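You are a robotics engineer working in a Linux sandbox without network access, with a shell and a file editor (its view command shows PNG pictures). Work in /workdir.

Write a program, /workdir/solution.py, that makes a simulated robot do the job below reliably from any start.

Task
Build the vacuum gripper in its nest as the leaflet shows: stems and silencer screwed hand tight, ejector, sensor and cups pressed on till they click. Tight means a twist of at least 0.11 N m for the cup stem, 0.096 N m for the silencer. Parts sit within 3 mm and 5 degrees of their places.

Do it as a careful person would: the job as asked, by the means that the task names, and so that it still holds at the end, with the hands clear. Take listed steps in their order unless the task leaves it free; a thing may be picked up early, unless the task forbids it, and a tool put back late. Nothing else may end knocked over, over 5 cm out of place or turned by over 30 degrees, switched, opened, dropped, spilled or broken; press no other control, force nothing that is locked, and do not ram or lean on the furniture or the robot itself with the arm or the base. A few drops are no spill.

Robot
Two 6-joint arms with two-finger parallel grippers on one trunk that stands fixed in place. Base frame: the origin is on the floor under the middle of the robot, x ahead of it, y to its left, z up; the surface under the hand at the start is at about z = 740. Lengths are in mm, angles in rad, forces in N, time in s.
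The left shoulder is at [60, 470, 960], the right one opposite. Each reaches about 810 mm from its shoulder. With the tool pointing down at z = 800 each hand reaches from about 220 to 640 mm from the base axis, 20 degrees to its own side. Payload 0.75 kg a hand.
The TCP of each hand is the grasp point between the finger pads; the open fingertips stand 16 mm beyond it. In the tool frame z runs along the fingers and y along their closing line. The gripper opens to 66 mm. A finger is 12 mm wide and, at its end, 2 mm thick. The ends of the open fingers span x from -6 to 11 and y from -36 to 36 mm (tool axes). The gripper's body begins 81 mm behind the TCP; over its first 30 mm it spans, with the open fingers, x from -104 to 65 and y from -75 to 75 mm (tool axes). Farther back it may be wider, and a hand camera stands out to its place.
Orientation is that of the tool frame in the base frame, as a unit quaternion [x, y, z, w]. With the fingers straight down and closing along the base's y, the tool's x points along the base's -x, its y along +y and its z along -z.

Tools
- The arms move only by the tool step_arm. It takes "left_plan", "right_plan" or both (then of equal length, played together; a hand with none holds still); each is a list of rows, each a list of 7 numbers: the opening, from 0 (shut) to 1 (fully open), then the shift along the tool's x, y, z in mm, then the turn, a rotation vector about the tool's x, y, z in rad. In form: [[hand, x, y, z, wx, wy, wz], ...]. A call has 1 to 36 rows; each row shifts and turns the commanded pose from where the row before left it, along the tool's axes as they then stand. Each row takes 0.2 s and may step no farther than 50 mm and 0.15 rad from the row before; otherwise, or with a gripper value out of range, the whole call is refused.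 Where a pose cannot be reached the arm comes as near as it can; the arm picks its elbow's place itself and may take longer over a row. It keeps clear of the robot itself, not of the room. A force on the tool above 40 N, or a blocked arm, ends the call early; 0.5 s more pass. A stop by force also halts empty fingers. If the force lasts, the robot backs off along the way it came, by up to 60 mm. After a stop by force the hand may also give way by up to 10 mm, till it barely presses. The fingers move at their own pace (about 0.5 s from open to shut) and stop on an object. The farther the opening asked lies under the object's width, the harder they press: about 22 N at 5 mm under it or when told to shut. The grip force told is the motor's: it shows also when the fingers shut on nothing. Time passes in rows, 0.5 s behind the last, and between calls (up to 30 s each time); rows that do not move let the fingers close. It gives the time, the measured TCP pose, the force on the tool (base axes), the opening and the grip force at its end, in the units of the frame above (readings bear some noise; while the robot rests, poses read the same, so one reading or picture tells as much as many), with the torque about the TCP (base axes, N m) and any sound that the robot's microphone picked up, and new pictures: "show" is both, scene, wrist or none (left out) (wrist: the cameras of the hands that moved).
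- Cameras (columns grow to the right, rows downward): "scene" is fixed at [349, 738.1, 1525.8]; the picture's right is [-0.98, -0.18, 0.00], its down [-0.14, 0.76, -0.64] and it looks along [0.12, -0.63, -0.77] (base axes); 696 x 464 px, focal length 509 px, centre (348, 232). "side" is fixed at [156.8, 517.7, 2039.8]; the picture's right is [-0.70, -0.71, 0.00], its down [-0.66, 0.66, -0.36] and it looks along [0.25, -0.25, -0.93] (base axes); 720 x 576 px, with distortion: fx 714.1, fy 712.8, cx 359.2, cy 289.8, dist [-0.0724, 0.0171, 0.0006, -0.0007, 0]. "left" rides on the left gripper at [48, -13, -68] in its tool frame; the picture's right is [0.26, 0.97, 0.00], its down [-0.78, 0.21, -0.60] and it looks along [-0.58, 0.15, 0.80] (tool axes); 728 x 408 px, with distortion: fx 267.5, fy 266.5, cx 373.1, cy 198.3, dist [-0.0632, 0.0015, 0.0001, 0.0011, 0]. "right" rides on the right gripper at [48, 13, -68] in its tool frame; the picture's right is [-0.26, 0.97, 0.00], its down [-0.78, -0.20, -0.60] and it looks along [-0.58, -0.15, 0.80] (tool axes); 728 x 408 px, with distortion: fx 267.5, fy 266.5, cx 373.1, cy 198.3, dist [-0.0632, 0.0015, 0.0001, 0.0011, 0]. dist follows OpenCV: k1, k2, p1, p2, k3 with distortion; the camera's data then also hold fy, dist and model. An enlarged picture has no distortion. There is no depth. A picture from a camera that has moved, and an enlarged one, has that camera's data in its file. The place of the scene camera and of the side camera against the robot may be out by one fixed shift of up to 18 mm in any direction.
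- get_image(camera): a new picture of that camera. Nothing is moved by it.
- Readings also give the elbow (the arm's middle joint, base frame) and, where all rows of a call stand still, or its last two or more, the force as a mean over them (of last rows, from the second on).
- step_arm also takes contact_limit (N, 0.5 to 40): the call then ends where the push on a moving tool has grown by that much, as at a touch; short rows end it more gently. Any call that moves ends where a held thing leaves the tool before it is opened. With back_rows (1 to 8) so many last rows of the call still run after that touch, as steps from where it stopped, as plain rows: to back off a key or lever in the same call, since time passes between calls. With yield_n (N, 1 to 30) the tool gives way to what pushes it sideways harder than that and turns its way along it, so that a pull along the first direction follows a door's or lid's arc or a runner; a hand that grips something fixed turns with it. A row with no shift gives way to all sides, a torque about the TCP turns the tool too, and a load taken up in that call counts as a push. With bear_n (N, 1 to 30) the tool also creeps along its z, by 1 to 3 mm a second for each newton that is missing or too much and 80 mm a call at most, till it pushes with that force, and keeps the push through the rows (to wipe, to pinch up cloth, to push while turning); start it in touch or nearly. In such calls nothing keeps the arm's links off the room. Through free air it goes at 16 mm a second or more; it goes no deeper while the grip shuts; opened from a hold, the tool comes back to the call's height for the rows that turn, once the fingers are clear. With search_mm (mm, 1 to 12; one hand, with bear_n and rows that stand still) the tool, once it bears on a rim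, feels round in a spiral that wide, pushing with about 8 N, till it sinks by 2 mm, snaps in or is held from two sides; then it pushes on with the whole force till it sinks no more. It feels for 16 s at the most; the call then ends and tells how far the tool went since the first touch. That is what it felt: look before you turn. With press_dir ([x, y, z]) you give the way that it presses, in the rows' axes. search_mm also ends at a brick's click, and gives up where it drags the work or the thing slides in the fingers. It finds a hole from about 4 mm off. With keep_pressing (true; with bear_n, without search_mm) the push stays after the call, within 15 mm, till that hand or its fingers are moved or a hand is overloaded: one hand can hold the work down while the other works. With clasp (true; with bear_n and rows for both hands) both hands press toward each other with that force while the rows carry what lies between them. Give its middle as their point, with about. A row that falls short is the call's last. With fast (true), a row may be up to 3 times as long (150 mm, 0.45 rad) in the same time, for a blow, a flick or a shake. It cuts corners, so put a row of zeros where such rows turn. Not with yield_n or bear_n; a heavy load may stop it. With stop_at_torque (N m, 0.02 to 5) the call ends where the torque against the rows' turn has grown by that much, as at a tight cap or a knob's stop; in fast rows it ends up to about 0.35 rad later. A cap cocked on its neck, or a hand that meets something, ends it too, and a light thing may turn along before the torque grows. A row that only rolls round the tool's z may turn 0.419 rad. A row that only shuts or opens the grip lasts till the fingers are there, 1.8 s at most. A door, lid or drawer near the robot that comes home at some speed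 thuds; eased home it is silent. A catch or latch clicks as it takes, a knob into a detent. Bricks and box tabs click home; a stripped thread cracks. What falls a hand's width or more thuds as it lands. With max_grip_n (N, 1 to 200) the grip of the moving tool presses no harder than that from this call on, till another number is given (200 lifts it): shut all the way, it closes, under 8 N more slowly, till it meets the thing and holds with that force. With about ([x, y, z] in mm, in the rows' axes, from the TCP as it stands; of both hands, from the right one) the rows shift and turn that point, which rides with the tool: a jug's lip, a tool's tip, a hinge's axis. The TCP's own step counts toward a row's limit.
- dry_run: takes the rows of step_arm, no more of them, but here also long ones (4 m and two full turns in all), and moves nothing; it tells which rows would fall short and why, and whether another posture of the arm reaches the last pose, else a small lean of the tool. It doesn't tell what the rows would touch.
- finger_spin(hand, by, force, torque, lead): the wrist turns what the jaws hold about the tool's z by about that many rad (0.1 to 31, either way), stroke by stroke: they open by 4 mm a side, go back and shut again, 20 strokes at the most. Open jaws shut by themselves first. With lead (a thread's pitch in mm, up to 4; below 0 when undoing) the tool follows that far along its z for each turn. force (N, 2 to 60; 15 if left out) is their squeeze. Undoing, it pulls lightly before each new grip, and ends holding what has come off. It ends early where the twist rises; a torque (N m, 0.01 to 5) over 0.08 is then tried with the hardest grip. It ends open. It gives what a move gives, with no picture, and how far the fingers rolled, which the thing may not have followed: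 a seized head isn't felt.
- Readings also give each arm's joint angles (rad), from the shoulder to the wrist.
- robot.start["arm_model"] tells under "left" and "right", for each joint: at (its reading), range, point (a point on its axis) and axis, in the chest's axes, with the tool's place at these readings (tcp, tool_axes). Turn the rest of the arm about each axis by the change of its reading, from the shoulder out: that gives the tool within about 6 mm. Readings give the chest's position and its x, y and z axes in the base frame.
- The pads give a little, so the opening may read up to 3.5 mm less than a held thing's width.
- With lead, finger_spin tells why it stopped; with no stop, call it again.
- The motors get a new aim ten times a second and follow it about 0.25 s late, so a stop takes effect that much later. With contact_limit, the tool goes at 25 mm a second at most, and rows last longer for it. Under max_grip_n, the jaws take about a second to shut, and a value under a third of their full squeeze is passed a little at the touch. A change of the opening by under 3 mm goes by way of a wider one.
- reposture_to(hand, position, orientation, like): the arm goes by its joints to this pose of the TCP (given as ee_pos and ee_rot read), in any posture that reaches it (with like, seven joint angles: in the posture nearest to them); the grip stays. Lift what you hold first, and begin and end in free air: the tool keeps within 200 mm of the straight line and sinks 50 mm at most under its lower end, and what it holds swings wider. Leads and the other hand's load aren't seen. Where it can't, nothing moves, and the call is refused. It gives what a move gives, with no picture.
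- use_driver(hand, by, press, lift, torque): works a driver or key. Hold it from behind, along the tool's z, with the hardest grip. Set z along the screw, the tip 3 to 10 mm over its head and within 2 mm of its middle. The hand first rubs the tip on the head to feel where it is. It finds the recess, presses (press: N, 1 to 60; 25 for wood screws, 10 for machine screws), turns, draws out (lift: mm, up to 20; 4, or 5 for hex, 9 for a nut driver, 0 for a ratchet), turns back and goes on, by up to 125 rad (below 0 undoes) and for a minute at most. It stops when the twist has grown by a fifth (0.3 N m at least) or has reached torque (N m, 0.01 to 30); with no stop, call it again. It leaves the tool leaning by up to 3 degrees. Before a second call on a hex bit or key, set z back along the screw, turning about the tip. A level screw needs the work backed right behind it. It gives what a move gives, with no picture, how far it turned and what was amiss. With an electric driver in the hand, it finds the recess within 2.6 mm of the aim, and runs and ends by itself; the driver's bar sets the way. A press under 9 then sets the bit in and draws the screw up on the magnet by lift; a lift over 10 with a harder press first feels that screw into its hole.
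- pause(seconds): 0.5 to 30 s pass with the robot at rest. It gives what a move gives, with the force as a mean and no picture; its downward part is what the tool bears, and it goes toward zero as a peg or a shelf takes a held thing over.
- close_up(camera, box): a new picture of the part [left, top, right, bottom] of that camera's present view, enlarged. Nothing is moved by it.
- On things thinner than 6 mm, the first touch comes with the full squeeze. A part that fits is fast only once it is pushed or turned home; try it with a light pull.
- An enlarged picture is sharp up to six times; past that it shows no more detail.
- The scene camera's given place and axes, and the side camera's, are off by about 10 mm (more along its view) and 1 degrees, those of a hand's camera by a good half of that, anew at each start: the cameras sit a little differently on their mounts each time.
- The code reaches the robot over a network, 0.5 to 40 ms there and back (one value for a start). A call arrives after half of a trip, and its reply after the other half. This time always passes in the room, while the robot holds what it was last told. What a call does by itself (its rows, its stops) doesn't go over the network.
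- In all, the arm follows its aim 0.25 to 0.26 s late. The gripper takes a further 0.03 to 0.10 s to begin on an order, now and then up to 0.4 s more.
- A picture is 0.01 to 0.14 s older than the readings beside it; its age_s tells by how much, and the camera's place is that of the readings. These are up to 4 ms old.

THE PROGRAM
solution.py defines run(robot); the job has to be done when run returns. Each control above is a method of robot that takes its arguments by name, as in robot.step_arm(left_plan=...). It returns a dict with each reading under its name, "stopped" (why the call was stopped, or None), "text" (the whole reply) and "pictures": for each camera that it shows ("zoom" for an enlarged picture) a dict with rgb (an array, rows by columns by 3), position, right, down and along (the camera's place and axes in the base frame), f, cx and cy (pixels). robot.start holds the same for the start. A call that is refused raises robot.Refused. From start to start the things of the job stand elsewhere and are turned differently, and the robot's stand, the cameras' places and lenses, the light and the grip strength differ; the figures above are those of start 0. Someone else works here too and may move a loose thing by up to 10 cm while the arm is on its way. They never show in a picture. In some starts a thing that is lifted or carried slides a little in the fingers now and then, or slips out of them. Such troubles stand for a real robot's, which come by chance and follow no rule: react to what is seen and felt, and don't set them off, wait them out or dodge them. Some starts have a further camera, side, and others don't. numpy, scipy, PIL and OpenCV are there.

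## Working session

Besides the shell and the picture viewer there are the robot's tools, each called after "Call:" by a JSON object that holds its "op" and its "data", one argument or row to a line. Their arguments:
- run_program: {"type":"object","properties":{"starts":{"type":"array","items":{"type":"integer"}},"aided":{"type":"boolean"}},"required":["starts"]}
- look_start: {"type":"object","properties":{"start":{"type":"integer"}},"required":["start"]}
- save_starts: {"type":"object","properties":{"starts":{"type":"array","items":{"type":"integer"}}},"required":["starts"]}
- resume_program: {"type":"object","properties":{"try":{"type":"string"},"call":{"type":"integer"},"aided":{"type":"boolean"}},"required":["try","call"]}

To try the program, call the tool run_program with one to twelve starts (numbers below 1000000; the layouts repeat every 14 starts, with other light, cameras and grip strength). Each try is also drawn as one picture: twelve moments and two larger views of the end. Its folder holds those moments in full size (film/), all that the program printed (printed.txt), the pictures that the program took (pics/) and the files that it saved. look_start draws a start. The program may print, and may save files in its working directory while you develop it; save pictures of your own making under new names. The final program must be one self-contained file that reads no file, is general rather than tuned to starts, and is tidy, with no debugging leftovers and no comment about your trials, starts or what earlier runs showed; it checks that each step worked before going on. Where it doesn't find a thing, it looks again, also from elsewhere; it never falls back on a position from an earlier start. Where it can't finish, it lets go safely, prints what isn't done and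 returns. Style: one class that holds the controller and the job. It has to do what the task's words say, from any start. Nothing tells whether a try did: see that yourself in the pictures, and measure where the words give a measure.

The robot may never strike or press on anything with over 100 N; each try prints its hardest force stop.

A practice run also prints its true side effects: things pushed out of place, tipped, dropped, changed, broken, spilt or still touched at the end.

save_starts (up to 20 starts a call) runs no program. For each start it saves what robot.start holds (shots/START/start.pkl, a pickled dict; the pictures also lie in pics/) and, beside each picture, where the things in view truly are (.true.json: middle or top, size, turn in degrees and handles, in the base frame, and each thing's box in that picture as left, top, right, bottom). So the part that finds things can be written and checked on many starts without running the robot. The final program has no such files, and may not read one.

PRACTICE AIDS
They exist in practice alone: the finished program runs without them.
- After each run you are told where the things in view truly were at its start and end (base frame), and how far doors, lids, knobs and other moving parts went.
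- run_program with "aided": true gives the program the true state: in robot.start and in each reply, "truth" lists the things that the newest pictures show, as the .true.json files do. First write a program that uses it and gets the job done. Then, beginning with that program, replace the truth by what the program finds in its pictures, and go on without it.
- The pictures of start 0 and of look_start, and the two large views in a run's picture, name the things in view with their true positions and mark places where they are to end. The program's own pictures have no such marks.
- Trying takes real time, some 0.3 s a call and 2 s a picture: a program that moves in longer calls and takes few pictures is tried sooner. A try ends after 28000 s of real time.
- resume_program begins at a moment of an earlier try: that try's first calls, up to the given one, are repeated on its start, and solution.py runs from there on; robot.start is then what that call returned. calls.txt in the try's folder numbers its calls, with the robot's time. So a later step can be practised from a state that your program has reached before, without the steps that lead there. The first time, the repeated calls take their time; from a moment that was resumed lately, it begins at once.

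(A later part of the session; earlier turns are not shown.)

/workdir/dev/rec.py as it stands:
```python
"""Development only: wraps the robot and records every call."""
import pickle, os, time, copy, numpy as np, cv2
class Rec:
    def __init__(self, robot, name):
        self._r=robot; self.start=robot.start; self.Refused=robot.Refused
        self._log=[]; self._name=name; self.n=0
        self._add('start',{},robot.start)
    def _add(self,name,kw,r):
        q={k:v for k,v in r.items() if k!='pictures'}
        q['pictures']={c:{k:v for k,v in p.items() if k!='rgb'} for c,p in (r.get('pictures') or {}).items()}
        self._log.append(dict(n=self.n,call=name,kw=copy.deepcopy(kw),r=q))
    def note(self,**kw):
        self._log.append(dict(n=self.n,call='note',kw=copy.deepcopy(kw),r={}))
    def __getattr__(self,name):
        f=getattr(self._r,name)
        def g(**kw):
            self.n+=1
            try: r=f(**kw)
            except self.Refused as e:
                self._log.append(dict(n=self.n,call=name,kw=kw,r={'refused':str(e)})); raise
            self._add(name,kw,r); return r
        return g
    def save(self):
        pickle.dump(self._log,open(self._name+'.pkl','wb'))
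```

```bash
cd /workdir; sed -n 900,1240p dev/final.py
```

```text
    return line(arm, start, up, 30) + across + line(arm, over, goal, 25)


def pushing(arm, q, point, force):
    """The joints' torques that push a point of the tool down."""
    return -force * jacobian(arm, q + arm.offsets, point)[2] / 1000


# ---------------------------------------------------------------- the controller and the job

class Assembler:
    """Moves the arms, measures with their cameras, and fits the parts one by one."""

    SEARCH = np.array(corners_of((300, 430, 560), range(-560, 561, 160), [HOLDER_Z]))
    BETWEEN = np.array([380., 0., TABLE_Z])  # a part of the table that both hands reach
    TRIES = 6

    def __init__(self, robot):
        self.robot = robot
        self.arms = [arm_of(name, robot.start) for name in ('left', 'right')]
        self.main, self.helper = self.arms  # the main arm fits the parts; the helper brings what that cannot reach
        self.heard = ''
        self.slots = []
        self.stock = {}  # where a part of each kind was last seen in its holder
        self.clue = None  # where the part now wanted was last seen or felt
        self.variety = 0.  # how far the hand is turned to look, which changes from try to try

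    # ------------------------------------------------------------ moving

    def call(self, control, **arguments):
        try:
            reply = getattr(self.robot, control)(**arguments)
        except self.robot.Refused as refusal:
            raise RuntimeError(f'{control} was refused: {refusal}') from None
        if 'left_ee_pos' in reply:
            for arm in self.arms:
                take_readings(arm, reply)
        self.heard += str(reply.get('heard', ''))
        return reply

    def jump(self, arm, q):
        """Go by the joints through free air, which also makes the arm's command known exactly."""
        T = read(arm, q - slack(arm, q)[0])
        reply = self.call('reposture_to', hand=arm.name, position=T[:3, 3].tolist(), like=np.insert(q, 2, 0).tolist(),
                          orientation=Rotation.from_matrix(T[:3, :3]).as_quat().tolist())
        arm.command, arm.aim, arm.sense, arm.astray = T, arm.q, np.zeros(6), False
        self.check(arm, reply)

    def check(self, arm, reply):
        """Raise an error if a move was stopped or the held part is lost."""
        trouble = reply['stopped']
        if arm.held and (arm.width < arm.held.kind.radius or 'left the tool' in str(trouble)):
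            trouble = f'the {arm.held.kind.name} has left the fingers'
            arm.held, self.clue = None, apply(tool(arm), PAD)
        if trouble:
            sag = np.maximum(np.subtract(*slack(arm, arm.q)), 0)
            arm.command, arm.aim, arm.sense, arm.astray = read(arm, arm.q - sag), arm.q, np.zeros(6), True
            raise RuntimeError(f'the {arm.name} arm stopped: {trouble}')

    def play(self, arm, steps, free=True, fast=False):
        """Go through steps of (joint readings, opening or None, joint torques to add). Each command leads its joint
        by what weight and friction hold it back. A move that is free of contact also teaches how much that is."""
        rows, stride = [], 2.5 if fast else 1
        for q, opening, torque in steps:
            arm.opening = arm.opening if opening is None else opening
            arm.sense = np.clip(arm.sense + (q - arm.aim) / .0015, -1, 1) * (abs(q - arm.aim) < COASTING)
            arm.aim = q
            middle, half = slack(arm, q)
            goal = read(arm, q - middle + arm.sense * half + torque / STIFFNESS)
            way = untwist(inv(arm.command) @ goal)
            count = int(max(np.linalg.norm(way[:3]) / 49.5, np.linalg.norm(way[3:]) / .149) / stride) + 1
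            for remaining in range(count, 0, -1):
                row = untwist(inv(arm.command) @ goal) / remaining
                row = np.r_[row[:3].round(1), row[3:].round(4)]
                rows.append([float(arm.opening / 66), *row.tolist()])
                arm.command = arm.command @ twist(row)
        for k in range(0, len(rows), 36):
            self.check(arm, self.call('step_arm', fast=fast, **{arm.name + '_plan': rows[k:k + 36]}))
        if free:
            arm.trim = arm.trim + .2 * np.clip(arm.q - arm.aim, -.008, .008) * (abs(arm.sense) == 1)

    def travel(self, arm, goal, opening=None):
        if apply(tool(arm), PAD)[2] > CLEAR_Z - 75:
            self.jump(arm, arm.q)
        self.play(arm, [(q, opening, 0) for q in route(arm, goal)])

    def move(self, arm, goal, opening=None, mm=12.):
        self.play(arm, [(q, opening, 0) for q in line(arm, tool(arm, arm.aim), goal, mm)])

    def creep(self, arm, goal, rows=1, opening=None, torque=0):
        """Go a little way from where the arm is to these joint readings; joints with no way to go are left slack."""
        arm.aim, arm.sense = arm.q, arm.sense.clip(-.6, .6) * (0, 1, 0, 0, 0, 0)
        self.play(arm, [(q, opening, torque) for q in np.linspace(arm.q, goal, rows + 1)[1:]], free=False)

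    def grip(self, arm, openings):
        self.play(arm, [(arm.aim, opening, 0) for opening in openings], free=False)

    def guide(self, arm, point, goal, within):
        """Bring a point of the tool down to a goal nearby: the wrist aims it, then the shoulder lowers it."""
        lag = np.zeros(6)
        for _ in range(14):
            way = inch(arm, point, goal) - arm.q
            mm = way * np.linalg.norm(jacobian(arm, arm.q + arm.offsets, point)[:3], axis=0)
            if flat(mm[3:]) > within:
                way[1] *= max(0, 1 - 2.5 / (abs(mm[1]) + 1e-6))
                way[3:] *= abs(mm[3:]) > within / 2
            elif abs(mm[1]) > within + .5:
                way[3:] = 0
            else:
                break
            q = arm.q + way
            self.creep(arm, q, int(abs(way[1]) / .004) + 1, torque=lag * STIFFNESS * (way != 0))
            lag = np.clip(lag + .5 * (q - arm.q) * (way != 0), -.006, .006)

    def press(self, arm, point, most, travel):
        """Push a point of the tool down, the harder the less it goes, till it has gone that far or something clicks.
        Tells whether it clicked."""
        start, force = apply(tool(arm), point), 0
        for _ in range(16):
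            now = apply(tool(arm), point)
            if 'snap' in self.heard or start[2] - now[2] > travel or force > most:
                break
            q = inch(arm, point, now - 1.8 * UP)
            self.creep(arm, q, 2, torque=pushing(arm, q, point, force))
            force += most / 4.5 * np.clip(1 - (now - apply(tool(arm), point))[2] / 2.5, 0, 1)
        return 'snap' in self.heard

    def rise(self, arm, mm):
        start = tool(arm)
        arm.aim, arm.sense = arm.q, np.zeros(6)
        way = line(arm, start, raised(start, mm / 3), 4) + line(arm, raised(start, mm / 3), raised(start, mm), 14)
        self.play(arm, [(q, None, 0) for q in way])

    def park(self, arm):
        point = np.array([300, 1.1 * arm.points[1, 1], CLEAR_Z + 65])
        goal = pose(facing(bearing(arm, point), 0), point)
        if arm.astray:
            self.jump(arm, solve(arm, goal))
        elif np.linalg.norm(tool(arm)[:3, 3] - point) > 30:
            self.travel(arm, goal, None if arm.held else 66)

    def other(self, arm):
        return self.helper if arm is self.main else self.main

    def visit(self, arm, goal):
        """Take a picture from a pose, with the other arm out of the way."""
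        self.park(self.other(arm))
        self.travel(arm, goal, None if arm.held else 66)
        return self.look(arm)

    # ------------------------------------------------------------ seeing

    def look(self, arm):
        return view_of(self.call('get_image', camera=arm.name)['pictures'][arm.name])

    def overview(self):
        """A picture of the fixed camera, with both arms out of its way."""
        for arm in reversed(self.arms):
            self.park(arm)
        return view_of(self.call('get_image', camera='scene')['pictures']['scene'])

    def zoom(self, arm, points):
        """An enlarged picture that holds these points (camera axes)."""
        u = project(arm.lens, points)
        box = np.clip(np.r_[u.min(0) - 3, u.max(0) + 3], 0, np.tile(arm.lens.size, 2))
        if (box[2:] - box[:2]).min() < 10:
            raise RuntimeError('the place is out of the picture')
        return view_of(self.call('close_up', camera=arm.name, box=[int(x) for x in box])['pictures']['zoom'])

    def zoom_on(self, arm, kind, T, margin, below=0):
        r = kind.radius + margin
        return self.zoom(arm, apply(T, corners_of((-r, r), (-r, r), (-5 - below, kind.height + 3))))

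    def fitted(self, but):
        """The filled slots, other than those on the axis of one."""
        return [slot for slot in self.slots if slot.filled and (but is None or flat(slot.at - but.at) > 1)]

    def hulls(self, frame, but=None):
        """The parts on the frame, as solids."""
        return [planes for slot in self.fitted(but) for planes in placed(slot.kind.hull, frame @ pose(t=slot.at))]

    def posts(self, arm, but=None):
        """The parts on the frame, as upright cylinders."""
        return [(*apply(arm.frame, slot.at)[:2], radius, FRAME_Z + slot.at[2] + top)
                for slot in self.fitted(but) for radius, top in slot.kind.posts]

    def see_fingers(self, arm, view):
        fit = find_fingers(view, arm)
        if fit.share < .75:
            return None
        close = self.zoom(arm, apply(fit.T, [(x, y, z) for x, z in ((9, 17), (-11, -7)) for y in (-41, 41)]))
        fine = fit_pose(close, fingers(arm.width), fit.T, sigmas(6, .7), (), .5, 'dark', 1)
        return fine if fine.share > .75 else fit

    def see_frame(self, arm, view, reach=6., doubt=sigmas(4, 1.5)):
        guess = inv(camera(arm)) @ arm.frame
        blockers = own_blockers(arm) + self.hulls(guess)
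        if arm.held:
            blockers += placed(arm.held.kind.hull, inv(arm.mount) @ arm.held.T)
        return fit_pose(view, FRAME, guess, doubt, blockers, 2., 'blue', reach)

    def see_held(self, arm, view, reach):
        """Measure anew how the part sits in the fingers; it may have swung round between them."""
        kind = arm.held.kind
        for angles, doubt in (([0], sigmas(2, (4, 4, 15))), (range(-40, 41, 8), sigmas(5, (10, 10, 15)))):
            guesses = [inv(arm.mount) @ swung(arm.held.T, kind.pad, (0, angle * DEG, 0)) for angle in angles]
            fit = best_of(fit_part(view, kind, T, doubt, own_blockers(arm), reach) for T in guesses)
            if fit.score > .55:
                arm.held.T = arm.mount @ fit.T
                return
        raise RuntimeError(f'the {kind.name} is not seen in the fingers')

    def see_seat(self, arm, slot, close, frame, doubt, blockers):
        """The frame's pose (camera axes) made exact round a slot, from an enlarged picture."""
        shapes = FRAME + [moved(shape, other.at) for other in self.slots for shape in other.kind.shapes
                          if other.filled and flat(other.at - slot.at) < 1 and other.at[2] < slot.at[2]]
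        shapes = [moved(shape, -slot.at) for shape in shapes]
        blockers = blockers + own_blockers(arm) + self.hulls(frame, slot)
        fit = fit_pose(close, shapes, frame @ pose(t=slot.at), sigmas(doubt, .4), blockers)
        if fit.score < .3:
            raise RuntimeError('the frame is not seen')
        return fit.T @ pose(t=-slot.at)

    def frame_in_view(self, arm):
        """The frame's pose in the camera's axes; as calibrated, where too little of it shows."""
        view = self.look(arm)
        for reach, doubt in ((6, sigmas(4, 1.5)), (15, sigmas(10, 4))):
            fit = self.see_frame(arm, view, reach, doubt)
            if fit.share > .6 and fit.count > 30:
                return fit.T
        return inv(camera(arm)) @ arm.frame

    def see_mouth(self, arm, slot, frame=None):
        """Measure the held part and its place in one picture. Gives the frame's pose as the arm reckons it here."""
        frame, doubt = (self.frame_in_view(arm), 2) if frame is None else (inv(camera(arm)) @ frame, .6)
        part = inv(arm.mount) @ arm.held.T
        close = self.zoom_on(arm, slot.kind, part, 12, max(apply(inv(frame), part[:3, 3])[2], 0))
        self.see_held(arm, close, 8)
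        blockers = placed(slot.kind.shapes, inv(arm.mount) @ arm.held.T)
        return camera(arm) @ self.see_seat(arm, slot, close, frame, doubt, blockers)

    def see_slot(self, arm, slot):
        """Measure whether a slot is filled, how far its part stands above the seat, and where the seat is."""
        kind, frame = slot.kind, self.frame_in_view(arm)
        close = self.zoom_on(arm, kind, frame @ pose(t=slot.at + 4 * UP), 12, slot.at[2] + 4)
        with suppress(RuntimeError):
            frame = self.see_seat(arm, slot, close, frame, 2, placed(kind.hull, frame @ pose(t=slot.at)))
        blockers, doubt = own_blockers(arm) + self.hulls(frame, slot), sigmas((.5, .5, 2), (2, 2, 15))
        fit = best_of(fit_pose(close, kind.shapes, frame @ pose(rot(UP * spin), slot.at + UP * z), doubt, blockers)
                      for z in np.arange(0, kind.mouth - kind.seat + kind.spigot, 2.5) for spin in kind.spins)
        slot.filled, slot.seat = fit.score > .5, apply(camera(arm) @ frame, slot.at)
        slot.height = (inv(frame) @ fit.T)[2, 3] - slot.at[2]

    def calibrate(self, arm, places):
        """Look at the fingers and at the frame from several sides, and fit the arm's errors to that."""
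        hand, sights, views = None, [], []
        for place in places:
            view = self.visit(arm, lookout(arm, np.array([*place[:2], FRAME_Z]), 300, self.variety))
            hand = hand or self.see_fingers(arm, view)
            arm.mount = inv(hand.T) if hand else arm.mount
            fit = find_frame(view, camera(arm), own_blockers(arm))
            if fit and fit.share > .7 and fit.count > 150:
                break
        else:
            raise RuntimeError('the frame is not found')
        arm.frame = camera(arm) @ fit.T
        angles = [(200, 45, 10), (220, -45, 25), (230, 0, 35), (260, 20, 0), (260, -20, 15)]
        while True:
            if fit.share > .7:
                sights.append((arm.q, fit))
                views.append((view, fit.T, own_blockers(arm)))
                adjust(arm, hand, sights)
            if hand and len(sights) >= 4 or not angles:
                break
            distance, turn, lean = angles.pop(0)
            view = self.visit(arm, lookout(arm, arm.frame[:3, 3], distance, turn * DEG + self.variety / 2, lean * DEG))
            hand = hand or self.see_fingers(arm, view)
            fit = self.see_frame(arm, view, 12, sigmas(10, 3))
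        if not hand or len(sights) < 3:
            raise RuntimeError(f'the {arm.name} arm cannot be calibrated')
        return views

    def survey(self):
        """Calibrate both arms, tell the frame's ends apart by their holes, and list the slots in their order."""
        view = self.overview()
        places = [patch.at for patch in patches(view, view.place, 'blue', FRAME_Z) if self.in_reach(patch.at)]
        places += sorted(self.SEARCH, key=lambda point: flat(point - self.BETWEEN - (150, 0, 0)))[:12]
        first, second = self.arms
        views = self.calibrate(first, places)
        senses = [pose(), pose(rot(UP * np.pi))]
        counts = [sum(fit_pose(view, FRAME, T @ sense, sigmas(1, .3), blockers, 1., 'blue', 0).count
                      for view, T, blockers in views) for sense in senses]
        first.frame = first.frame @ senses[np.argmax(counts)]
        self.calibrate(second, [first.frame[:3, 3]] + places)
        second.frame = second.frame @ senses[int(second.frame[:3, 0] @ first.frame[:3, 0] < 0)]
        self.main, self.helper = sorted(self.arms, key=lambda arm: distance_to(arm, first.frame[:3, 3]))
        corners = sorted(CORNERS, key=lambda xy: -distance_to(self.main, apply(first.frame, (*xy, 0))))
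        order = [(SILENCER, (0, 0)), (EJECTOR, (0, 43)), (SENSOR, (0, -43))]
        order += [(kind, xy) for kind in (STEM, CUP) for xy in corners]
        self.slots = [Record(kind=kind, at=np.array([*xy, kind.seat], float), ways=None, seat=None, height=None,
                             turned=0, twists=[], filled=False, fast=False, done=False) for kind, xy in order]

    # ------------------------------------------------------------ fetching

    def in_reach(self, point):
        return point[0] > 170 and min(distance_to(arm, point) for arm in self.arms) < REACH

    def loose(self, view, eye, frame):
        """The patches in a picture that may be loose parts within reach."""
        fixed = self.hulls(frame) + placed([FLANGE], frame)
        shown = [patch for colour in ('red', 'green', 'warm', 'dark')
                 for patch in patches(view, eye, colour, HOLDER_Z + 15) if self.in_reach(patch.at)]
        return [patch for patch in shown
                if not any(crossed(planes, eye[:3, 3], patch.at[None], 6, 2)[0] for planes in fixed)]

    def places(self, kind):
        """Where to look for a part: where it or its like last was, where the overview shows its colour, all over."""
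        known = [point for point in (self.clue, self.stock.get(kind.name)) if point is not None]
        yield from known
        view, frame = self.overview(), self.main.frame
        shown = [patch for patch in self.loose(view, view.place, frame) if likeness(kind, patch)]
        shown.sort(key=lambda patch: (-likeness(kind, patch), abs(flat(patch.at - frame[:3, 3]) - 230)))
        yield from (patch.at for patch in shown)
        yield from sorted(self.SEARCH, key=lambda point: flat(point - (known + [frame[:3, 3]])[0]))

    def find(self, arm, kind, point, skipped):
        """Look round a point for a loose part of that kind. Gives how it rests and what is around it, or None."""
        view = self.visit(arm, lookout(arm, np.array([*point[:2], HOLDER_Z]), 290, self.variety))
        eye = camera(arm)
        loose = self.loose(view, eye, arm.frame)
        likely = [patch for patch in loose
                  if likeness(kind, patch) and all(flat(patch.at - spot) > 25 for spot in skipped)]
        for patch in sorted(likely, key=lambda patch: (-likeness(kind, patch), flat(patch.at - point)))[:6]:
            rest = self.identify(arm, kind, patch)
            if rest is not None:
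                posts = [post for other in loose for post in posts_of(other)
                         if other.colour != 'dark' and flat(other.at - patch.at) > 25]
                posts += [(*apply(arm.frame, (x, y, 0))[:2], r, FRAME_Z) for x, y, r in FRAME_POSTS]
                blockers = own_blockers(arm) + placed(kind.hull + kind.whole, inv(eye) @ rest)
                posts += low_posts(clutter(view, eye, blockers, patch.at)[0])
                return Record(kind=kind, rest=rest, at=patch.at, posts=posts + self.posts(arm))
```

```bash
cd /workdir; sed -n 1240,1570p dev/final.py; cat dev/harness.py; cat dev/short.sh; nproc
```

```text
                return Record(kind=kind, rest=rest, at=patch.at, posts=posts + self.posts(arm))
        return None

    def identify(self, arm, kind, patch):
        """How the part of a patch rests (upright, upside down or lying), if it is of that kind."""
        eye, blockers = camera(arm), own_blockers(arm)
        close = self.zoom(arm, apply(inv(eye), patch.at + corners_of((-38, 38), (-38, 38), (-15, 5))))

        def tried(kind, rest):
            middle = apply(rest, UP * (kind.middle if patch.colour == kind.colour else kind.height / 2))
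            return fit_resting(close, eye, kind, shifted(rest, at_height(patch, middle[2]) - middle), blockers, 10)

        def on_end(z):
            rests = pose(t=UP * (z + kind.spigot)), pose(rot([np.pi, 0, 0]), UP * (z + kind.height))
            return [tried(kind, rest) for rest in rests]

        alike = (STEM, SILENCER) if kind.tight else [kind]
        fits = [tried(other, pose(t=UP * (HOLDER_Z + 1))) for other in alike] + on_end(TABLE_Z)
        if best_of(fits).score < .62:
            fits += on_end(HOLDER_Z) + on_end(FRAME_Z)
            fits += [tried(kind, lying(kind, UP * TABLE_Z, heading)) for heading in HEADINGS]
            fits.sort(key=lambda fit: -fit.merit)
            if not on_its_end(fits[0].rest):
                fits += [tried(kind, raised(fit.rest, dz)) for fit in fits[:2] for dz in (0, 9, 18, 36, 54)]
        fit = best_of(fits)
        return fit.rest if fit.kind is kind and fit.score > .46 else None

    def take(self, arm, part, goal, askew=0.):
        """Pick a part up, with the tool about at goal."""
        kind, width = part.kind, span(part.kind, inv(part.rest) @ goal)
        self.travel(arm, raised(goal, 45), 56)
        close = self.zoom_on(arm, kind, inv(camera(arm)) @ part.rest, 14, kind.spigot)
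        fit = fit_resting(close, camera(arm), kind, part.rest, own_blockers(arm), 12)
        if fit.score < .42:
            raise RuntimeError(f'the {kind.name} is no longer there')
        seen, goal = straightened(kind, camera(arm) @ fit.T, askew), fit.rest @ inv(part.rest) @ goal
        self.move(arm, raised(goal, 32), width + GAP)
        self.guide(arm, PAD, apply(raised(goal, 32), PAD), 2.5)
        self.move(arm, raised(goal, 4), mm=8)
        self.guide(arm, PAD, apply(goal, PAD), 1)
        held = Record(kind=kind, T=inv(tool(arm)) @ seen, rest=fit.rest, goal=goal, seated=False, patience=1)
        self.grip(arm, [0, 0, 0])
        if not .65 * width < arm.width < width + 2:
            raise RuntimeError(f'the fingers missed the {kind.name}')
        arm.held, self.heard = held, ''
        self.rise(arm, 55)
        self.see_held(arm, self.zoom_on(arm, kind, inv(arm.mount) @ held.T, 10), 6)

    def let_go(self, arm):
        self.creep(arm, arm.q, 2)
        arm.held = None
        self.grip(arm, np.linspace(arm.width, min(arm.width + GAP + 3, 66), 4)[[1, 2, 3, 3]])
        self.rise(arm, 42)

    def set_down(self, arm):
        """Put the held part where it is to rest."""
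        held, kind = arm.held, arm.held.kind
        depth = kind.spigot * upright(held.rest)

        def over(gap):
            T = standing(arm, held.rest[:3, 3], yaw_of(held.goal)) if upright(held.rest) else held.goal
            return raised(T, depth + gap)

        self.travel(arm, over(15))
        if held.patience > -2:
            self.see_held(arm, self.zoom_on(arm, kind, inv(arm.mount) @ held.T, 10), 8)
        self.move(arm, over(10))
        self.guide(arm, held.T[:3, 3], apply(over(3), held.T[:3, 3]), 1)
        self.press(arm, held.T[:3, 3], 1.5, depth + 7)
        self.let_go(arm)
        self.clue = held.rest[:3, 3]

    def put_aside(self, arm, part, leans):
        """Put a part on a bare spot: a cup upright, so that the main hand can take it at the first of these leans,
        else lying, so that the main hand can raise it. Tells whether that could be done."""
        kind, ways = part.kind, list(islice(picks(arm, part), 16))
        if not ways or kind is not CUP and LEANS[-1] not in leans:
            return False
        view = self.visit(arm, lookout(arm, self.BETWEEN + (40, 0, 0), 380))
        taken, hidden = clutter(view, camera(arm), own_blockers(arm), self.BETWEEN)
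        spots = self.BETWEEN + corners_of(range(-80, 61, 20), range(-120, 121, 20), [0])
        bare = flat(np.vstack([taken, hidden])[:, None] - spots).min(0, initial=60)
        spots = [spots[k] for k in np.argsort(flat(spots - self.BETWEEN) - 5 * bare) if bare[k] > 38][:15]
        posts = [post for post in part.posts if post[3] > HOLDER_Z] + low_posts(taken)
        headings = sorted(HEADINGS, key=lambda heading: np.cos(heading - bearing(self.main, self.BETWEEN)))
        stood = [pose(t=spot) for spot in spots if kind is CUP]
        laid = [lying(kind, spot, heading) for spot in spots for heading in headings]
        for rests, then in ((stood, side_hold(kind, leans[0])), (laid, side_hold(kind, LEANS[-1]))):
            for (hold, pick, askew), rest in product(ways, rests):
                goal = grasp(arm, kind, rest, hold, posts)
                if goal is not None and grasp(self.main, kind, rest, then, posts) is not None:
                    self.take(arm, part, pick, askew)
                    arm.held.rest, arm.held.goal, arm.held.patience = rest, goal, 0
                    self.set_down(arm)
                    return True
        return False

    def fetch(self, slot):
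        """Get a part for a slot into the main hand, by way of a bare spot if it cannot be taken as it is."""
        kind, main = slot.kind, self.main
        leans = [way.lean for way in slot.ways[:1 if kind is CUP else None]]
        seen, skipped = [], {arm.name: [] for arm in self.arms}
        for place in self.places(kind):
            arm = min(self.arms, key=lambda arm: distance_to(arm, place) - 30 * (arm is main))
            looks = [(arm, place)] if all(flat(place - point) > 50 for point in seen) else []
            while looks and len(seen) < 40:
                arm, point = looks.pop()
                seen.append(point)
                part = self.find(arm, kind, point, skipped[arm.name])
                if part is None:
                    continue
                self.clue, rest = part.at, part.rest
                if upright(rest) and abs(rest[2, 3] - HOLDER_Z) < 6:
                    self.stock[kind.name] = part.at
                if arm is not main:
                    farther = rot(UP * bearing(main, part.at)) @ (18, 0, 0)
                    rest = shifted(main.frame @ inv(arm.frame) @ rest, farther)
                goals = (grasp(main, kind, rest, side_hold(kind, lean), part.posts) for lean in leans)
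                goal = next((goal for goal in goals if goal is not None), None)
                if goal is not None and arm is main:
                    return self.take(main, part, goal)
                if goal is not None and not skipped[main.name] or self.put_aside(arm, part, leans):
                    looks.append((main, self.clue))
                else:
                    skipped[arm.name].append(part.at)
                    if distance_to(self.other(arm), part.at) < REACH:
                        looks.append((self.other(arm), part.at))
        raise RuntimeError(f'no {kind.name} is found within reach')

    # ------------------------------------------------------------ fitting

    def engage(self, arm, slot, way):
        """Put the held part's spigot into its hole, or the held cup over its barb."""
        kind = slot.kind
        mouth = np.array([*slot.at[:2], kind.mouth])

        def tip():
            return apply(arm.held.T, -UP * kind.spigot)

        def hover(frame, gap):
            return standing(arm, apply(frame, mouth) + UP * (kind.spigot + gap), way.yaw)

        self.park(self.helper)
        self.travel(arm, hover(arm.frame, 18))
        frame = self.see_mouth(arm, slot)
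        for offset in ((0, 0), (0, 0), (.8, 0), (-.8, 0), (0, .8), (0, -.8)):
            aside = rot(UP * way.yaw) @ (*offset, 0)
            self.move(arm, hover(frame, 7), mm=4)
            self.guide(arm, tip(), apply(frame, mouth) + aside + 4 * UP, 1)
            frame = self.see_mouth(arm, slot, frame)
            self.guide(arm, tip(), apply(frame, mouth) + aside + .3 * UP, .4)
            arm.held.seated = self.press(arm, tip(), 3, 3)
            if not arm.held.seated:
                frame = self.see_mouth(arm, slot, frame)
                miss = apply(inv(frame) @ tool(arm), tip()) - mouth
                arm.held.seated = miss[2] < -1.8 and flat(miss) < 2
            if arm.held.seated:
                slot.seat = apply(frame, slot.at)
                return
            self.rise(arm, 9)
            frame = self.see_mouth(arm, slot)
        raise RuntimeError(f'the {kind.name} does not go in')

    def screw(self, arm, slot, way, most):
        """Turn the part clockwise in strokes, by about that much at most, till the twist is well above what is asked.
        Tells whether it is."""
        kind, fast = slot.kind, bool(way.lean < 8 * DEG)

        def swing(start, end, opening, force):
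            yaws = np.linspace(start, end, int(abs(end - start) / (.28 if fast else .14)) + 2)[1:]
            base = slot.seat + UP * np.clip(4 - slot.turned / TURN, 1, 4)
            poses = [standing(arm, base, yaw) if arm.held else gripping(kind, base, yaw, way.lean) for yaw in yaws]
            return [(q, opening, pushing(arm, q, kind.pad, force)) for q in (solve(arm, T) for T in poses)]

        start, limit = way.yaw if arm.held else way.high, slot.turned + most
        while True:
            steps = [(arm.aim, 0, 0)] * 3
            pieces = int((start - way.low) / (45 * DEG)) + 1 if slot.turned + start - way.low > 3.3 * TURN else 1
            yaws = np.linspace(start, way.low, pieces + 1)
            for a, b in zip(yaws, yaws[1:]):
                self.play(arm, steps + swing(a, b, 0, 1), False, fast)
                steps, slot.turned = [], slot.turned + a - b
                if arm.width < kind.radius:
                    raise RuntimeError(f'the {kind.name} is not in the fingers')
                slot.twists.append(max(arm.twist - kind.tight - .025, 0) * (slot.turned > 3.3 * TURN))
                if sum(slot.twists[-6:]) > .09:
                    return True
            if slot.turned > limit:
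                return False
            arm.held, start = None, way.high
            opening = [(arm.aim, 2 * kind.radius + GAP, 0)] * 2
            self.play(arm, opening + swing(way.low, way.high, None, 0), True, fast)

    def push_on(self, arm, top, way, most, travel):
        """Press on a place with the ends of the fingers. Tells whether something clicked."""
        ends, R, self.heard = np.array([3., 0., 16.]), facing(way.yaw, way.lean), ''
        self.travel(arm, pose(R, top + UP * 15 - R @ ends), 8)
        self.guide(arm, ends, top + UP, .6)
        clicked = self.press(arm, ends, most, travel)
        self.creep(arm, arm.q, 2)
        self.rise(arm, 30)
        return clicked

    def insert(self, arm, slot):
        """Fetch a part and put it in. From an awkward stance a thread is only started."""
        kind = slot.kind
        if not arm.held:
            self.fetch(slot)
        lean = np.arctan2(-arm.held.T[0, 2], -arm.held.T[2, 2])
        way = min(slot.ways, key=lambda way: abs(way.lean - lean))
        slot.fast, slot.turned, slot.twists = False, 0, []
        self.engage(arm, slot, way)
        if kind.tight:
            slot.fast = self.screw(arm, slot, way, 6 * TURN if way.worth > slot.ways[0].worth - .5 else 0)
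        else:
            slot.fast = self.press(arm, arm.held.T[:3, 3], kind.force, kind.mouth - kind.seat + kind.spigot + 2)
        self.let_go(arm)

    def drive_home(self, arm, slot):
        """Screw or press home a part that stands in its place."""
        kind, way = slot.kind, slot.ways[0]
        if kind.tight:
            goal = gripping(kind, slot.seat + 3 * UP, way.high, way.lean)
            self.move(arm, raised(goal, 32), 2 * kind.radius + GAP)
            self.guide(arm, PAD, apply(raised(goal, 32), PAD), 2.5)
            self.move(arm, goal, mm=8)
            slot.fast = self.screw(arm, slot, way, 6 * TURN)
            self.let_go(arm)
        else:
            top = slot.seat + UP * (kind.height + slot.height - 4 * (kind is CUP))
            clicked = self.push_on(arm, top, way, kind.force + 6, slot.height + 6)
            slot.fast = slot.fast or clicked or slot.height < 1

    def inspect(self, arm, slot):
        """Look at a slot from just above where its part is gripped; for a cup, from where the frame shows below it."""
        way, seat = slot.ways[0], apply(arm.frame, slot.at)
        goal = raised(gripping(slot.kind, seat, way.yaw, way.lean), 45)
        self.park(self.helper)
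        self.travel(arm, lookout(arm, seat, 175, self.variety, 20 * DEG) if slot.kind is CUP else goal, 56)
        self.see_slot(arm, slot)

    def level(self):
        """See that the frame lies where it did, and flat in its nest; press it down where it does not."""
        arm = self.main
        for _ in range(3):
            view = self.visit(arm, lookout(arm, arm.frame[:3, 3], 260))
            fit = self.see_frame(arm, view, 12, sigmas(10, 4))
            fit = fit if fit.share > .6 else find_frame(view, camera(arm), own_blockers(arm))
            if not fit or fit.share < .5:
                raise RuntimeError('the frame is not found')
            seen = camera(arm) @ fit.T
            turn = (yaw_of(seen) - yaw_of(arm.frame) + np.pi / 2) % np.pi - np.pi / 2
            if flat(seen[:3, 3] - arm.frame[:3, 3]) > 8 or abs(turn) > 4 * DEG:
                frame = pose(rot(UP * turn) @ arm.frame[:3, :3], (*seen[:2, 3], arm.frame[2, 3]))
                self.helper.frame, arm.frame = frame @ inv(arm.frame) @ self.helper.frame, frame
            if tilt_of(seen) < 2.5 * DEG or arm.held:
                return
            top = max(apply(seen, [(0, -78, 0), (0, 78, 0)]), key=lambda point: point[2])
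            for way in stances(arm, SENSOR, top - 9 * UP, self.posts(arm))[:1]:
                self.push_on(arm, top, way, 15, 15)
        raise RuntimeError('the frame does not lie flat')

    def fit(self, slot):
        """One go at a slot, from whatever state it is in."""
        arm, kind, again = self.main, slot.kind, slot.ways is not None
        if again:
            self.level()
        slot.ways = stances(arm, kind, apply(arm.frame, slot.at), self.posts(arm, slot))
        if not slot.ways:
            raise RuntimeError(f'the place of the {kind.name} is out of reach')
        if again and not arm.held:
            self.inspect(arm, slot)
        if not slot.filled:
            self.insert(arm, slot)
            self.inspect(arm, slot)
        for _ in range(2):
            if slot.filled and not (slot.fast and slot.height < 2):
                self.drive_home(arm, slot)
                self.inspect(arm, slot)
        if not (slot.filled and slot.fast and slot.height < 2):
            raise RuntimeError(f'the {kind.name} is not home')
        slot.done, self.clue = True, None

    # ------------------------------------------------------------ the job

    def recover(self):
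        """Get both hands into free air. A part in its hole stays there; one that gives trouble is put down."""
        for arm in self.arms:
            if arm.held and arm.held.seated:
                arm.held = None
            if apply(tool(arm), PAD)[2] < CLEAR_Z - 40:
                self.creep(arm, arm.q, 3, None if arm.held else min(max(arm.width + 14, 30), 66))
                self.rise(arm, CLEAR_Z - apply(tool(arm), PAD)[2])
            if arm.astray:
                self.jump(arm, arm.q)
            if arm.held:
                arm.held.patience -= 1
                if arm.held.patience < 0:
                    self.set_down(arm)

    def persist(self, work, *arguments):
        """Try a piece of work some times over. Tells whether it was done."""
        for attempt in range(self.TRIES):
            self.variety = (0, 0, 35, -35)[attempt % 4] * DEG
            try:
                if attempt:
                    self.recover()
                work(*arguments)
                return True
            except (RuntimeError, ValueError, LookupError, cv2.error) as trouble:
                print('Trouble:', trouble)
        return False

    def finish(self):
        self.recover()
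        for arm in self.arms:
            if arm.held:
                self.set_down(arm)
            self.park(arm)

    def run(self):
        built = self.persist(self.survey) and all(self.persist(self.fit, slot) for slot in self.slots)
        built = built and self.persist(self.level)
        self.persist(self.finish)
        missing = [slot.kind.name for slot in self.slots if not slot.done] if self.slots else ['all parts']
        print('The vacuum gripper is built.' if built else 'Not done: ' + (', '.join(missing) or 'levelling the frame'))


def run(robot):
    Assembler(robot).run()
"""development: logging, overlays and checkpoints round the final program"""
import sys,pickle,time,traceback,io,os; sys.path.insert(0,'/workdir/dev')
import final
from dbg import *
from rec import Rec
KINDS=dict(silencer=SILENCER,ejector=EJECTOR,sensor=SENSOR,stem=STEM,cup=CUP)
TRUE=dict(silencer='silencer',ejector='ejector',sensor='sensor',stem='cup stem',cup='suction')
class P(pickle.Pickler):
    def persistent_id(s,o): return next((k for k,v in KINDS.items() if v is o),None)
class U(pickle.Unpickler):
    def persistent_load(s,k): return KINDS[k]
def f1(x): return '['+' '.join('%.1f'%v for v in np.ravel(x))+']'
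def rs(kind,T): return f1(apply(T,UP*(kind.height-kind.spigot)/2))+' tilt %.0f head %.0f'%(np.arccos(np.clip(T[2,2],-1,1))/DEG,np.arctan2(T[1,2],T[0,2])/DEG)
class Dev(Assembler):
    until=None; TRIES=4
    def __init__(s,robot,state=None):
        s.rb=Rec(robot,'log'); s.t0=time.time(); s.truth=[]; s.time=0; s.out=open('dev.txt','w'); s.out2=open('moves.txt','w'); s.fits=[]; s.depth=0
        if state:
            s.__dict__.update(U(open(state,'rb')).load()); s.robot=s.rb
        else: super().__init__(s.rb)
        raw=final.fit_pose
        def logged(view,shapes,guess,doubt,blockers=(),step=.7,colour=None,reach=0.):
            f=raw(view,shapes,guess,doubt,blockers,step,colour,reach); f.args=(view,shapes,guess,doubt,blockers); s.pending.append(f); return f
        s.pending=[]; final.fit_pose=logged
    def say(s,*a): print('#%d t%.0f'%(s.rb.n,s.time),*a,file=s.out,flush=True)
    def call(s,c,**kw):
        r=super().call(c,**kw)
        if r.get('truth'): s.truth=r['truth']
        s.time=r.get('time',s.time)
        if r.get('heard') or r.get('stopped'): s.say('   !!',c,r.get('heard'),r.get('stopped'))
        extra=[l for l in r['text'].split('\n') if 'short' in l or 'reach' in l]
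        if extra: s.say('   ??',extra)
        return r
    def true(s,name,near=None):
        L=[t for t in s.truth if name in t['name'] and 'holder' not in t['name']]
        if near is not None: L.sort(key=lambda t:np.linalg.norm(np.array(t['centre'][:2])-near[:2]))
        return L and '%s y%d t%d z%s'%([int(x) for x in L[0]['centre']],L[0]['yaw'],L[0]['tilt'],[int(x) for x in L[0]['foot_top_z']])
    def overlay(s,name,key=lambda f:f.merit):
        F,s.pending=s.pending,[]
        if not F: return ''
        groups={}
        for f in F: groups.setdefault((id(f.args[0]),next((k for k,v in KINDS.items() if v.shapes is f.args[1] or v.whole is f.args[1]),'frame')),[]).append(f)
        ims={}; txt=[]
        for (v,k),G in groups.items():
            f=max(G,key=key) if k!='frame' else max(G,key=lambda f:f.count*f.share**2); view=f.args[0]
            ims[v]=draw(view,f.args[1],f.T,ims.get(v),blockers=f.args[4],col=(0,255,255) if k!='frame' else (255,0,255))
            txt.append('%s:%.2f/%.2f/%d'%(k[:4],f.score if f.merit else f.share,f.merit,f.count))
            s.fits.append(dict(n=s.rb.n,name=name,kind=k,cx=view.centre[0],guess=f.args[2],doubt=f.args[3],blockers=f.args[4],T=f.T,score=f.score,merit=f.merit))
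        for j,im in enumerate(ims.values()): cv2.imwrite('o%04d_%s%s.jpg'%(s.rb.n,name,j or ''),im)
        return ' '.join(txt)
    def checkpoint(s,name):
        P(open('cp%d.pkl'%s.rb.n,'wb')).dump({k:s.__dict__[k] for k in s.__dict__ if k not in('rb','robot','t0','out','out2','pending','fits','depth')}); s.say('CHECKPOINT',name,'real %.0f'%(time.time()-s.t0)); s.rb.save()
    def jump(s,arm,q):
        old=arm.command; q0=arm.q; t=s.time; super().jump(arm,q)
        if old is not None: print('#%d'%s.rb.n,'jump',arm.name,'%.1fs'%(s.time-t),'lag',f1((q0-solve(arm,old)-arm.offsets)*1e3),'moved',f1((arm.q-q0)*1e3),'trim',f1(arm.trim*1e3),file=s.out2,flush=True)
    def play(s,arm,steps,free=True,fast=False):
        q0=arm.q; super().play(arm,steps,free,fast); print('#%d'%s.rb.n,sys._getframe(1).f_code.co_name[:6],sys._getframe(2).f_code.co_name[:6],len(steps),'want',f1((steps[-1][0]-q0)*1e3),'miss',f1((arm.q-steps[-1][0])*1e3),'tcp',f1(tool(arm)[:3,3]-tool(arm,steps[-1][0])[:3,3]),file=s.out2,flush=True)
    def see_fingers(s,arm,view):
        f=super().see_fingers(arm,view); s.say(' fingers',s.overlay('fingers'),f and f1(d6(inv(f.T)@inv(arm.drawn_mount)))); return f
    def calibrate(s,arm,near):
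        s.say('senses',[f.count for f in s.pending]); s.pending=[]
        V=super().calibrate(arm,near); s.say('calibrated',arm.name,s.overlay('calib'),f1(arm.offsets/DEG),f1(d6(arm.frame)),s.true('frame')); return V
    def identify(s,arm,kind,patch):
        b=super().identify(arm,kind,patch); s.say(' identify',arm.name,kind.name,f1(patch.at),s.overlay('id'),b is not None and rs(kind,b),s.true(TRUE[kind.name],patch.at)); return b
    def take(s,arm,part,goal,askew=0.):
        H=inv(goal)@part.rest
        s.say(' take',arm.name,'own %.0f lean %.0f turn %.0f'%(np.arctan2(-H[0,2],-H[2,2])/DEG,np.arctan2(-goal[2,0],-goal[2,2])/DEG,((yaw_of(goal)-bearing(arm,part.at))/DEG+180)%360-180))
        try: super().take(arm,part,goal,askew)
        finally: s.say(' taken w',arm.width,s.overlay('take'),arm.held and f1(np.r_[arm.held.T[:3,3]-H[:3,3],np.cross(H[:3,2],arm.held.T[:3,2])/DEG]),arm.held and f1(arm.held.rest[:3,3]-part.rest[:3,3]),s.true(TRUE[part.kind.name],part.at))
    def set_down(s,arm):
        h=arm.held; super().set_down(arm); s.say(' set down',rs(h.kind,h.rest),s.overlay('set'))
    def put_aside(s,arm,part,lean):
        t=time.time(); s.say(' put aside',arm.name); ok=super().put_aside(arm,part,lean); s.say(' put aside ->',ok); return ok
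    def find(s,arm,kind,point,skipped):
        p=super().find(arm,kind,point,skipped)
        if p is None: s.say(' nothing at',arm.name,f1(point[:2]))
        return p
    def level(s):
        old=s.main.frame
        try: super().level()
        finally:
            F=s.pending and camera(s.main)@s.pending[-1].T; s.say(' level',s.overlay('level'),len(F) and f1(d6(inv(old)@F)),s.true('frame'))
    def recover(s):
        s.say('recover'); super().recover()
    def check(s,arm,reply):
        try: super().check(arm,reply)
        except RuntimeError as e: s.say('   check:',e,f1(apply(tool(arm),PAD))); raise
    def see_mouth(s,arm,slot,frame=None):
        H=arm.held.T
        try: F=super().see_mouth(arm,slot,frame)
        finally: txt=s.overlay('mouth')
        X=inv(F)@tool(arm)@arm.held.T; k=slot.kind
        s.say('  mouth',txt,'tip',f1(apply(X,-UP*k.spigot)-[*slot.at[:2],k.mouth]),'tilt',f1(X[:2,2]/DEG),'dH',f1(apply(arm.held.T,-UP*k.spigot)-apply(H,-UP*k.spigot)),'dF',f1(apply(F,slot.at)-apply(arm.frame if frame is None else frame,slot.at)),'ft %.1f'%(tilt_of(F)/DEG),s.true(TRUE[k.name],apply(F,slot.at))); return F
    def guide(s,arm,point,goal,within):
        n=s.rb.n; m0=apply(tool(arm),point)-goal; super().guide(arm,point,goal,within)
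        if within<.9: s.say('  guide',f1(m0),'->',f1(apply(tool(arm),point)-goal),'in',s.rb.n-n)
    def screw(s,arm,slot,way,most):
        n=s.rb.n
        try: ok=super().screw(arm,slot,way,most); return ok
        finally: s.say('  screw %.2f turns'%(slot.turned/TURN),' '.join('%d'%round(e['r']['left_torque'][2]*100) for e in s.rb._log if e['n']>n and 'left_torque' in e['r'] and e['r']['left_gripper_width']<2*slot.kind.radius+2))
    def press(s,arm,point,most,travel):
        n=s.rb.n; z=apply(tool(arm),point); ok=super().press(arm,point,most,travel); s.say('  press',most,ok,s.rb.n-n,f1(apply(tool(arm),point)-z),s.rb._log[-1]['r'].get('left_ft_force')); return ok
    def see_slot(s,arm,slot):
        try: super().see_slot(arm,slot)
        finally: txt=s.overlay('height')
        s.say('  height',slot.filled,'%.2f'%slot.height,txt,s.true(TRUE[slot.kind.name],slot.seat),'frame',s.true('frame'))
    def engage(s,arm,slot,w):
        b=bearing(arm,apply(arm.frame,slot.at)); s.checkpoint('held'); s.say(' engage lean %.0f'%(w.lean/DEG),f1((np.array([w.low,w.yaw,w.high])-b)/DEG)); super().engage(arm,slot,w)
    def survey(s):
        if not s.slots: super().survey()
    def fit(s,slot):
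        if slot.done: return
        if s.until is not None and [x is slot for x in s.slots].index(True)>=s.until: raise KeyboardInterrupt
        s.checkpoint('%s %s'%(slot.kind.name,slot.at[:2]))
        try: super().fit(slot)
        except RuntimeError as e: s.say('TROUBLE',e); raise
def go(robot,state=None,cls=Dev):
    d=cls(robot,state)
    try: d.run()
    except KeyboardInterrupt: pass
    except Exception: traceback.print_exc(); d.say(traceback.format_exc())
    finally:
        d.rb.save(); pickle.dump(d.fits,open('fits.pkl','wb')); print('calls',d.rb.n,'sim %.0f real %.0f'%(d.time,time.time()-d.t0))
#!/bin/bash
# compact view of a run's dev.txt
sed -E 's/ dH \[[^]]*\]//; s/ frame \[.*\] y(-?[0-9]+) t([0-9]+) z.*/ F y\1 t\2/; s/ z\[[^]]*\]//; s/(fram|sile|ejec|sens|stem|cup):([0-9.]+)\/[0-9.]+\/([0-9]+)/\1:\2/g' "$@"
2
```

Call:
{"op": "run_program", "data": {
  "starts": [24]
}}

```text
start 24: the program ran to its end; ended at 1197 s after 861 calls; force stops 0; side effects: none; picture: runs/037_start24/film.png
truly, at the start (base frame, mm): silencer middle [613.0, 367.0, 770.0], turned -55.0 degrees; ejector cartridge middle [582.0, 411.0, 764.0], turned -55.0 degrees; vacuum sensor middle [644.0, 322.0, 766.0], turned -55.0 degrees; cup stem middle [383.0, 393.0, 771.0], turned -78.0 degrees; cup stem middle [393.0, 346.0, 771.0], turned -78.0 degrees; cup stem middle [403.0, 299.0, 771.0], turned -78.0 degrees; cup stem middle [413.0, 252.0, 771.0], turned -78.0 degrees; suction cup middle [408.0, 97.0, 773.0], turned -89.0 degrees; suction cup middle [409.0, 31.0, 773.0], turned -89.0 degrees; suction cup middle [410.0, -35.0, 773.0], turned -89.0 degrees; suction cup middle [411.0, -101.0, 773.0], turned -89.0 degrees; cup holder middle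 [409.0, -2.0, 752.0], turned -89.0 degrees; stem holder middle [398.0, 323.0, 749.0], turned -78.0 degrees; gripper frame middle [574.0, 150.0, 771.0], turned -90.0 degrees; fittings holder middle [613.0, 367.0, 749.0], turned -55.0 degrees
truly, at the end (base frame, mm): silencer middle [574.0, 149.0, 806.0], turned -66.0 degrees; ejector cartridge middle [574.0, 192.0, 800.0], turned -110.0 degrees; vacuum sensor middle [574.0, 106.0, 802.0], turned -100.0 degrees; cup stem middle [525.0, 227.0, 807.0], turned -99.0 degrees; cup stem middle [525.0, 71.0, 807.0], turned -63.0 degrees; cup stem middle [623.0, 227.0, 807.0], turned -41.0 degrees; cup stem middle [623.0, 71.0, 807.0], turned -36.0 degrees; suction cup middle [525.0, 227.0, 833.0], turned -70.0 degrees; suction cup middle [623.0, 71.0, 833.0], turned -46.0 degrees; suction cup middle [623.0, 227.0, 833.0], turned -54.0 degrees; suction cup middle [525.0, 71.0, 833.0], turned -54.0 degrees; stem holder middle [397.0, 323.0, 749.0], turned -78.0 degrees; fittings holder middle [613.0, 367.0, 749.0], turned -56.0 degrees
The vacuum gripper is built.
calls 861 sim 1197 real 1745
```

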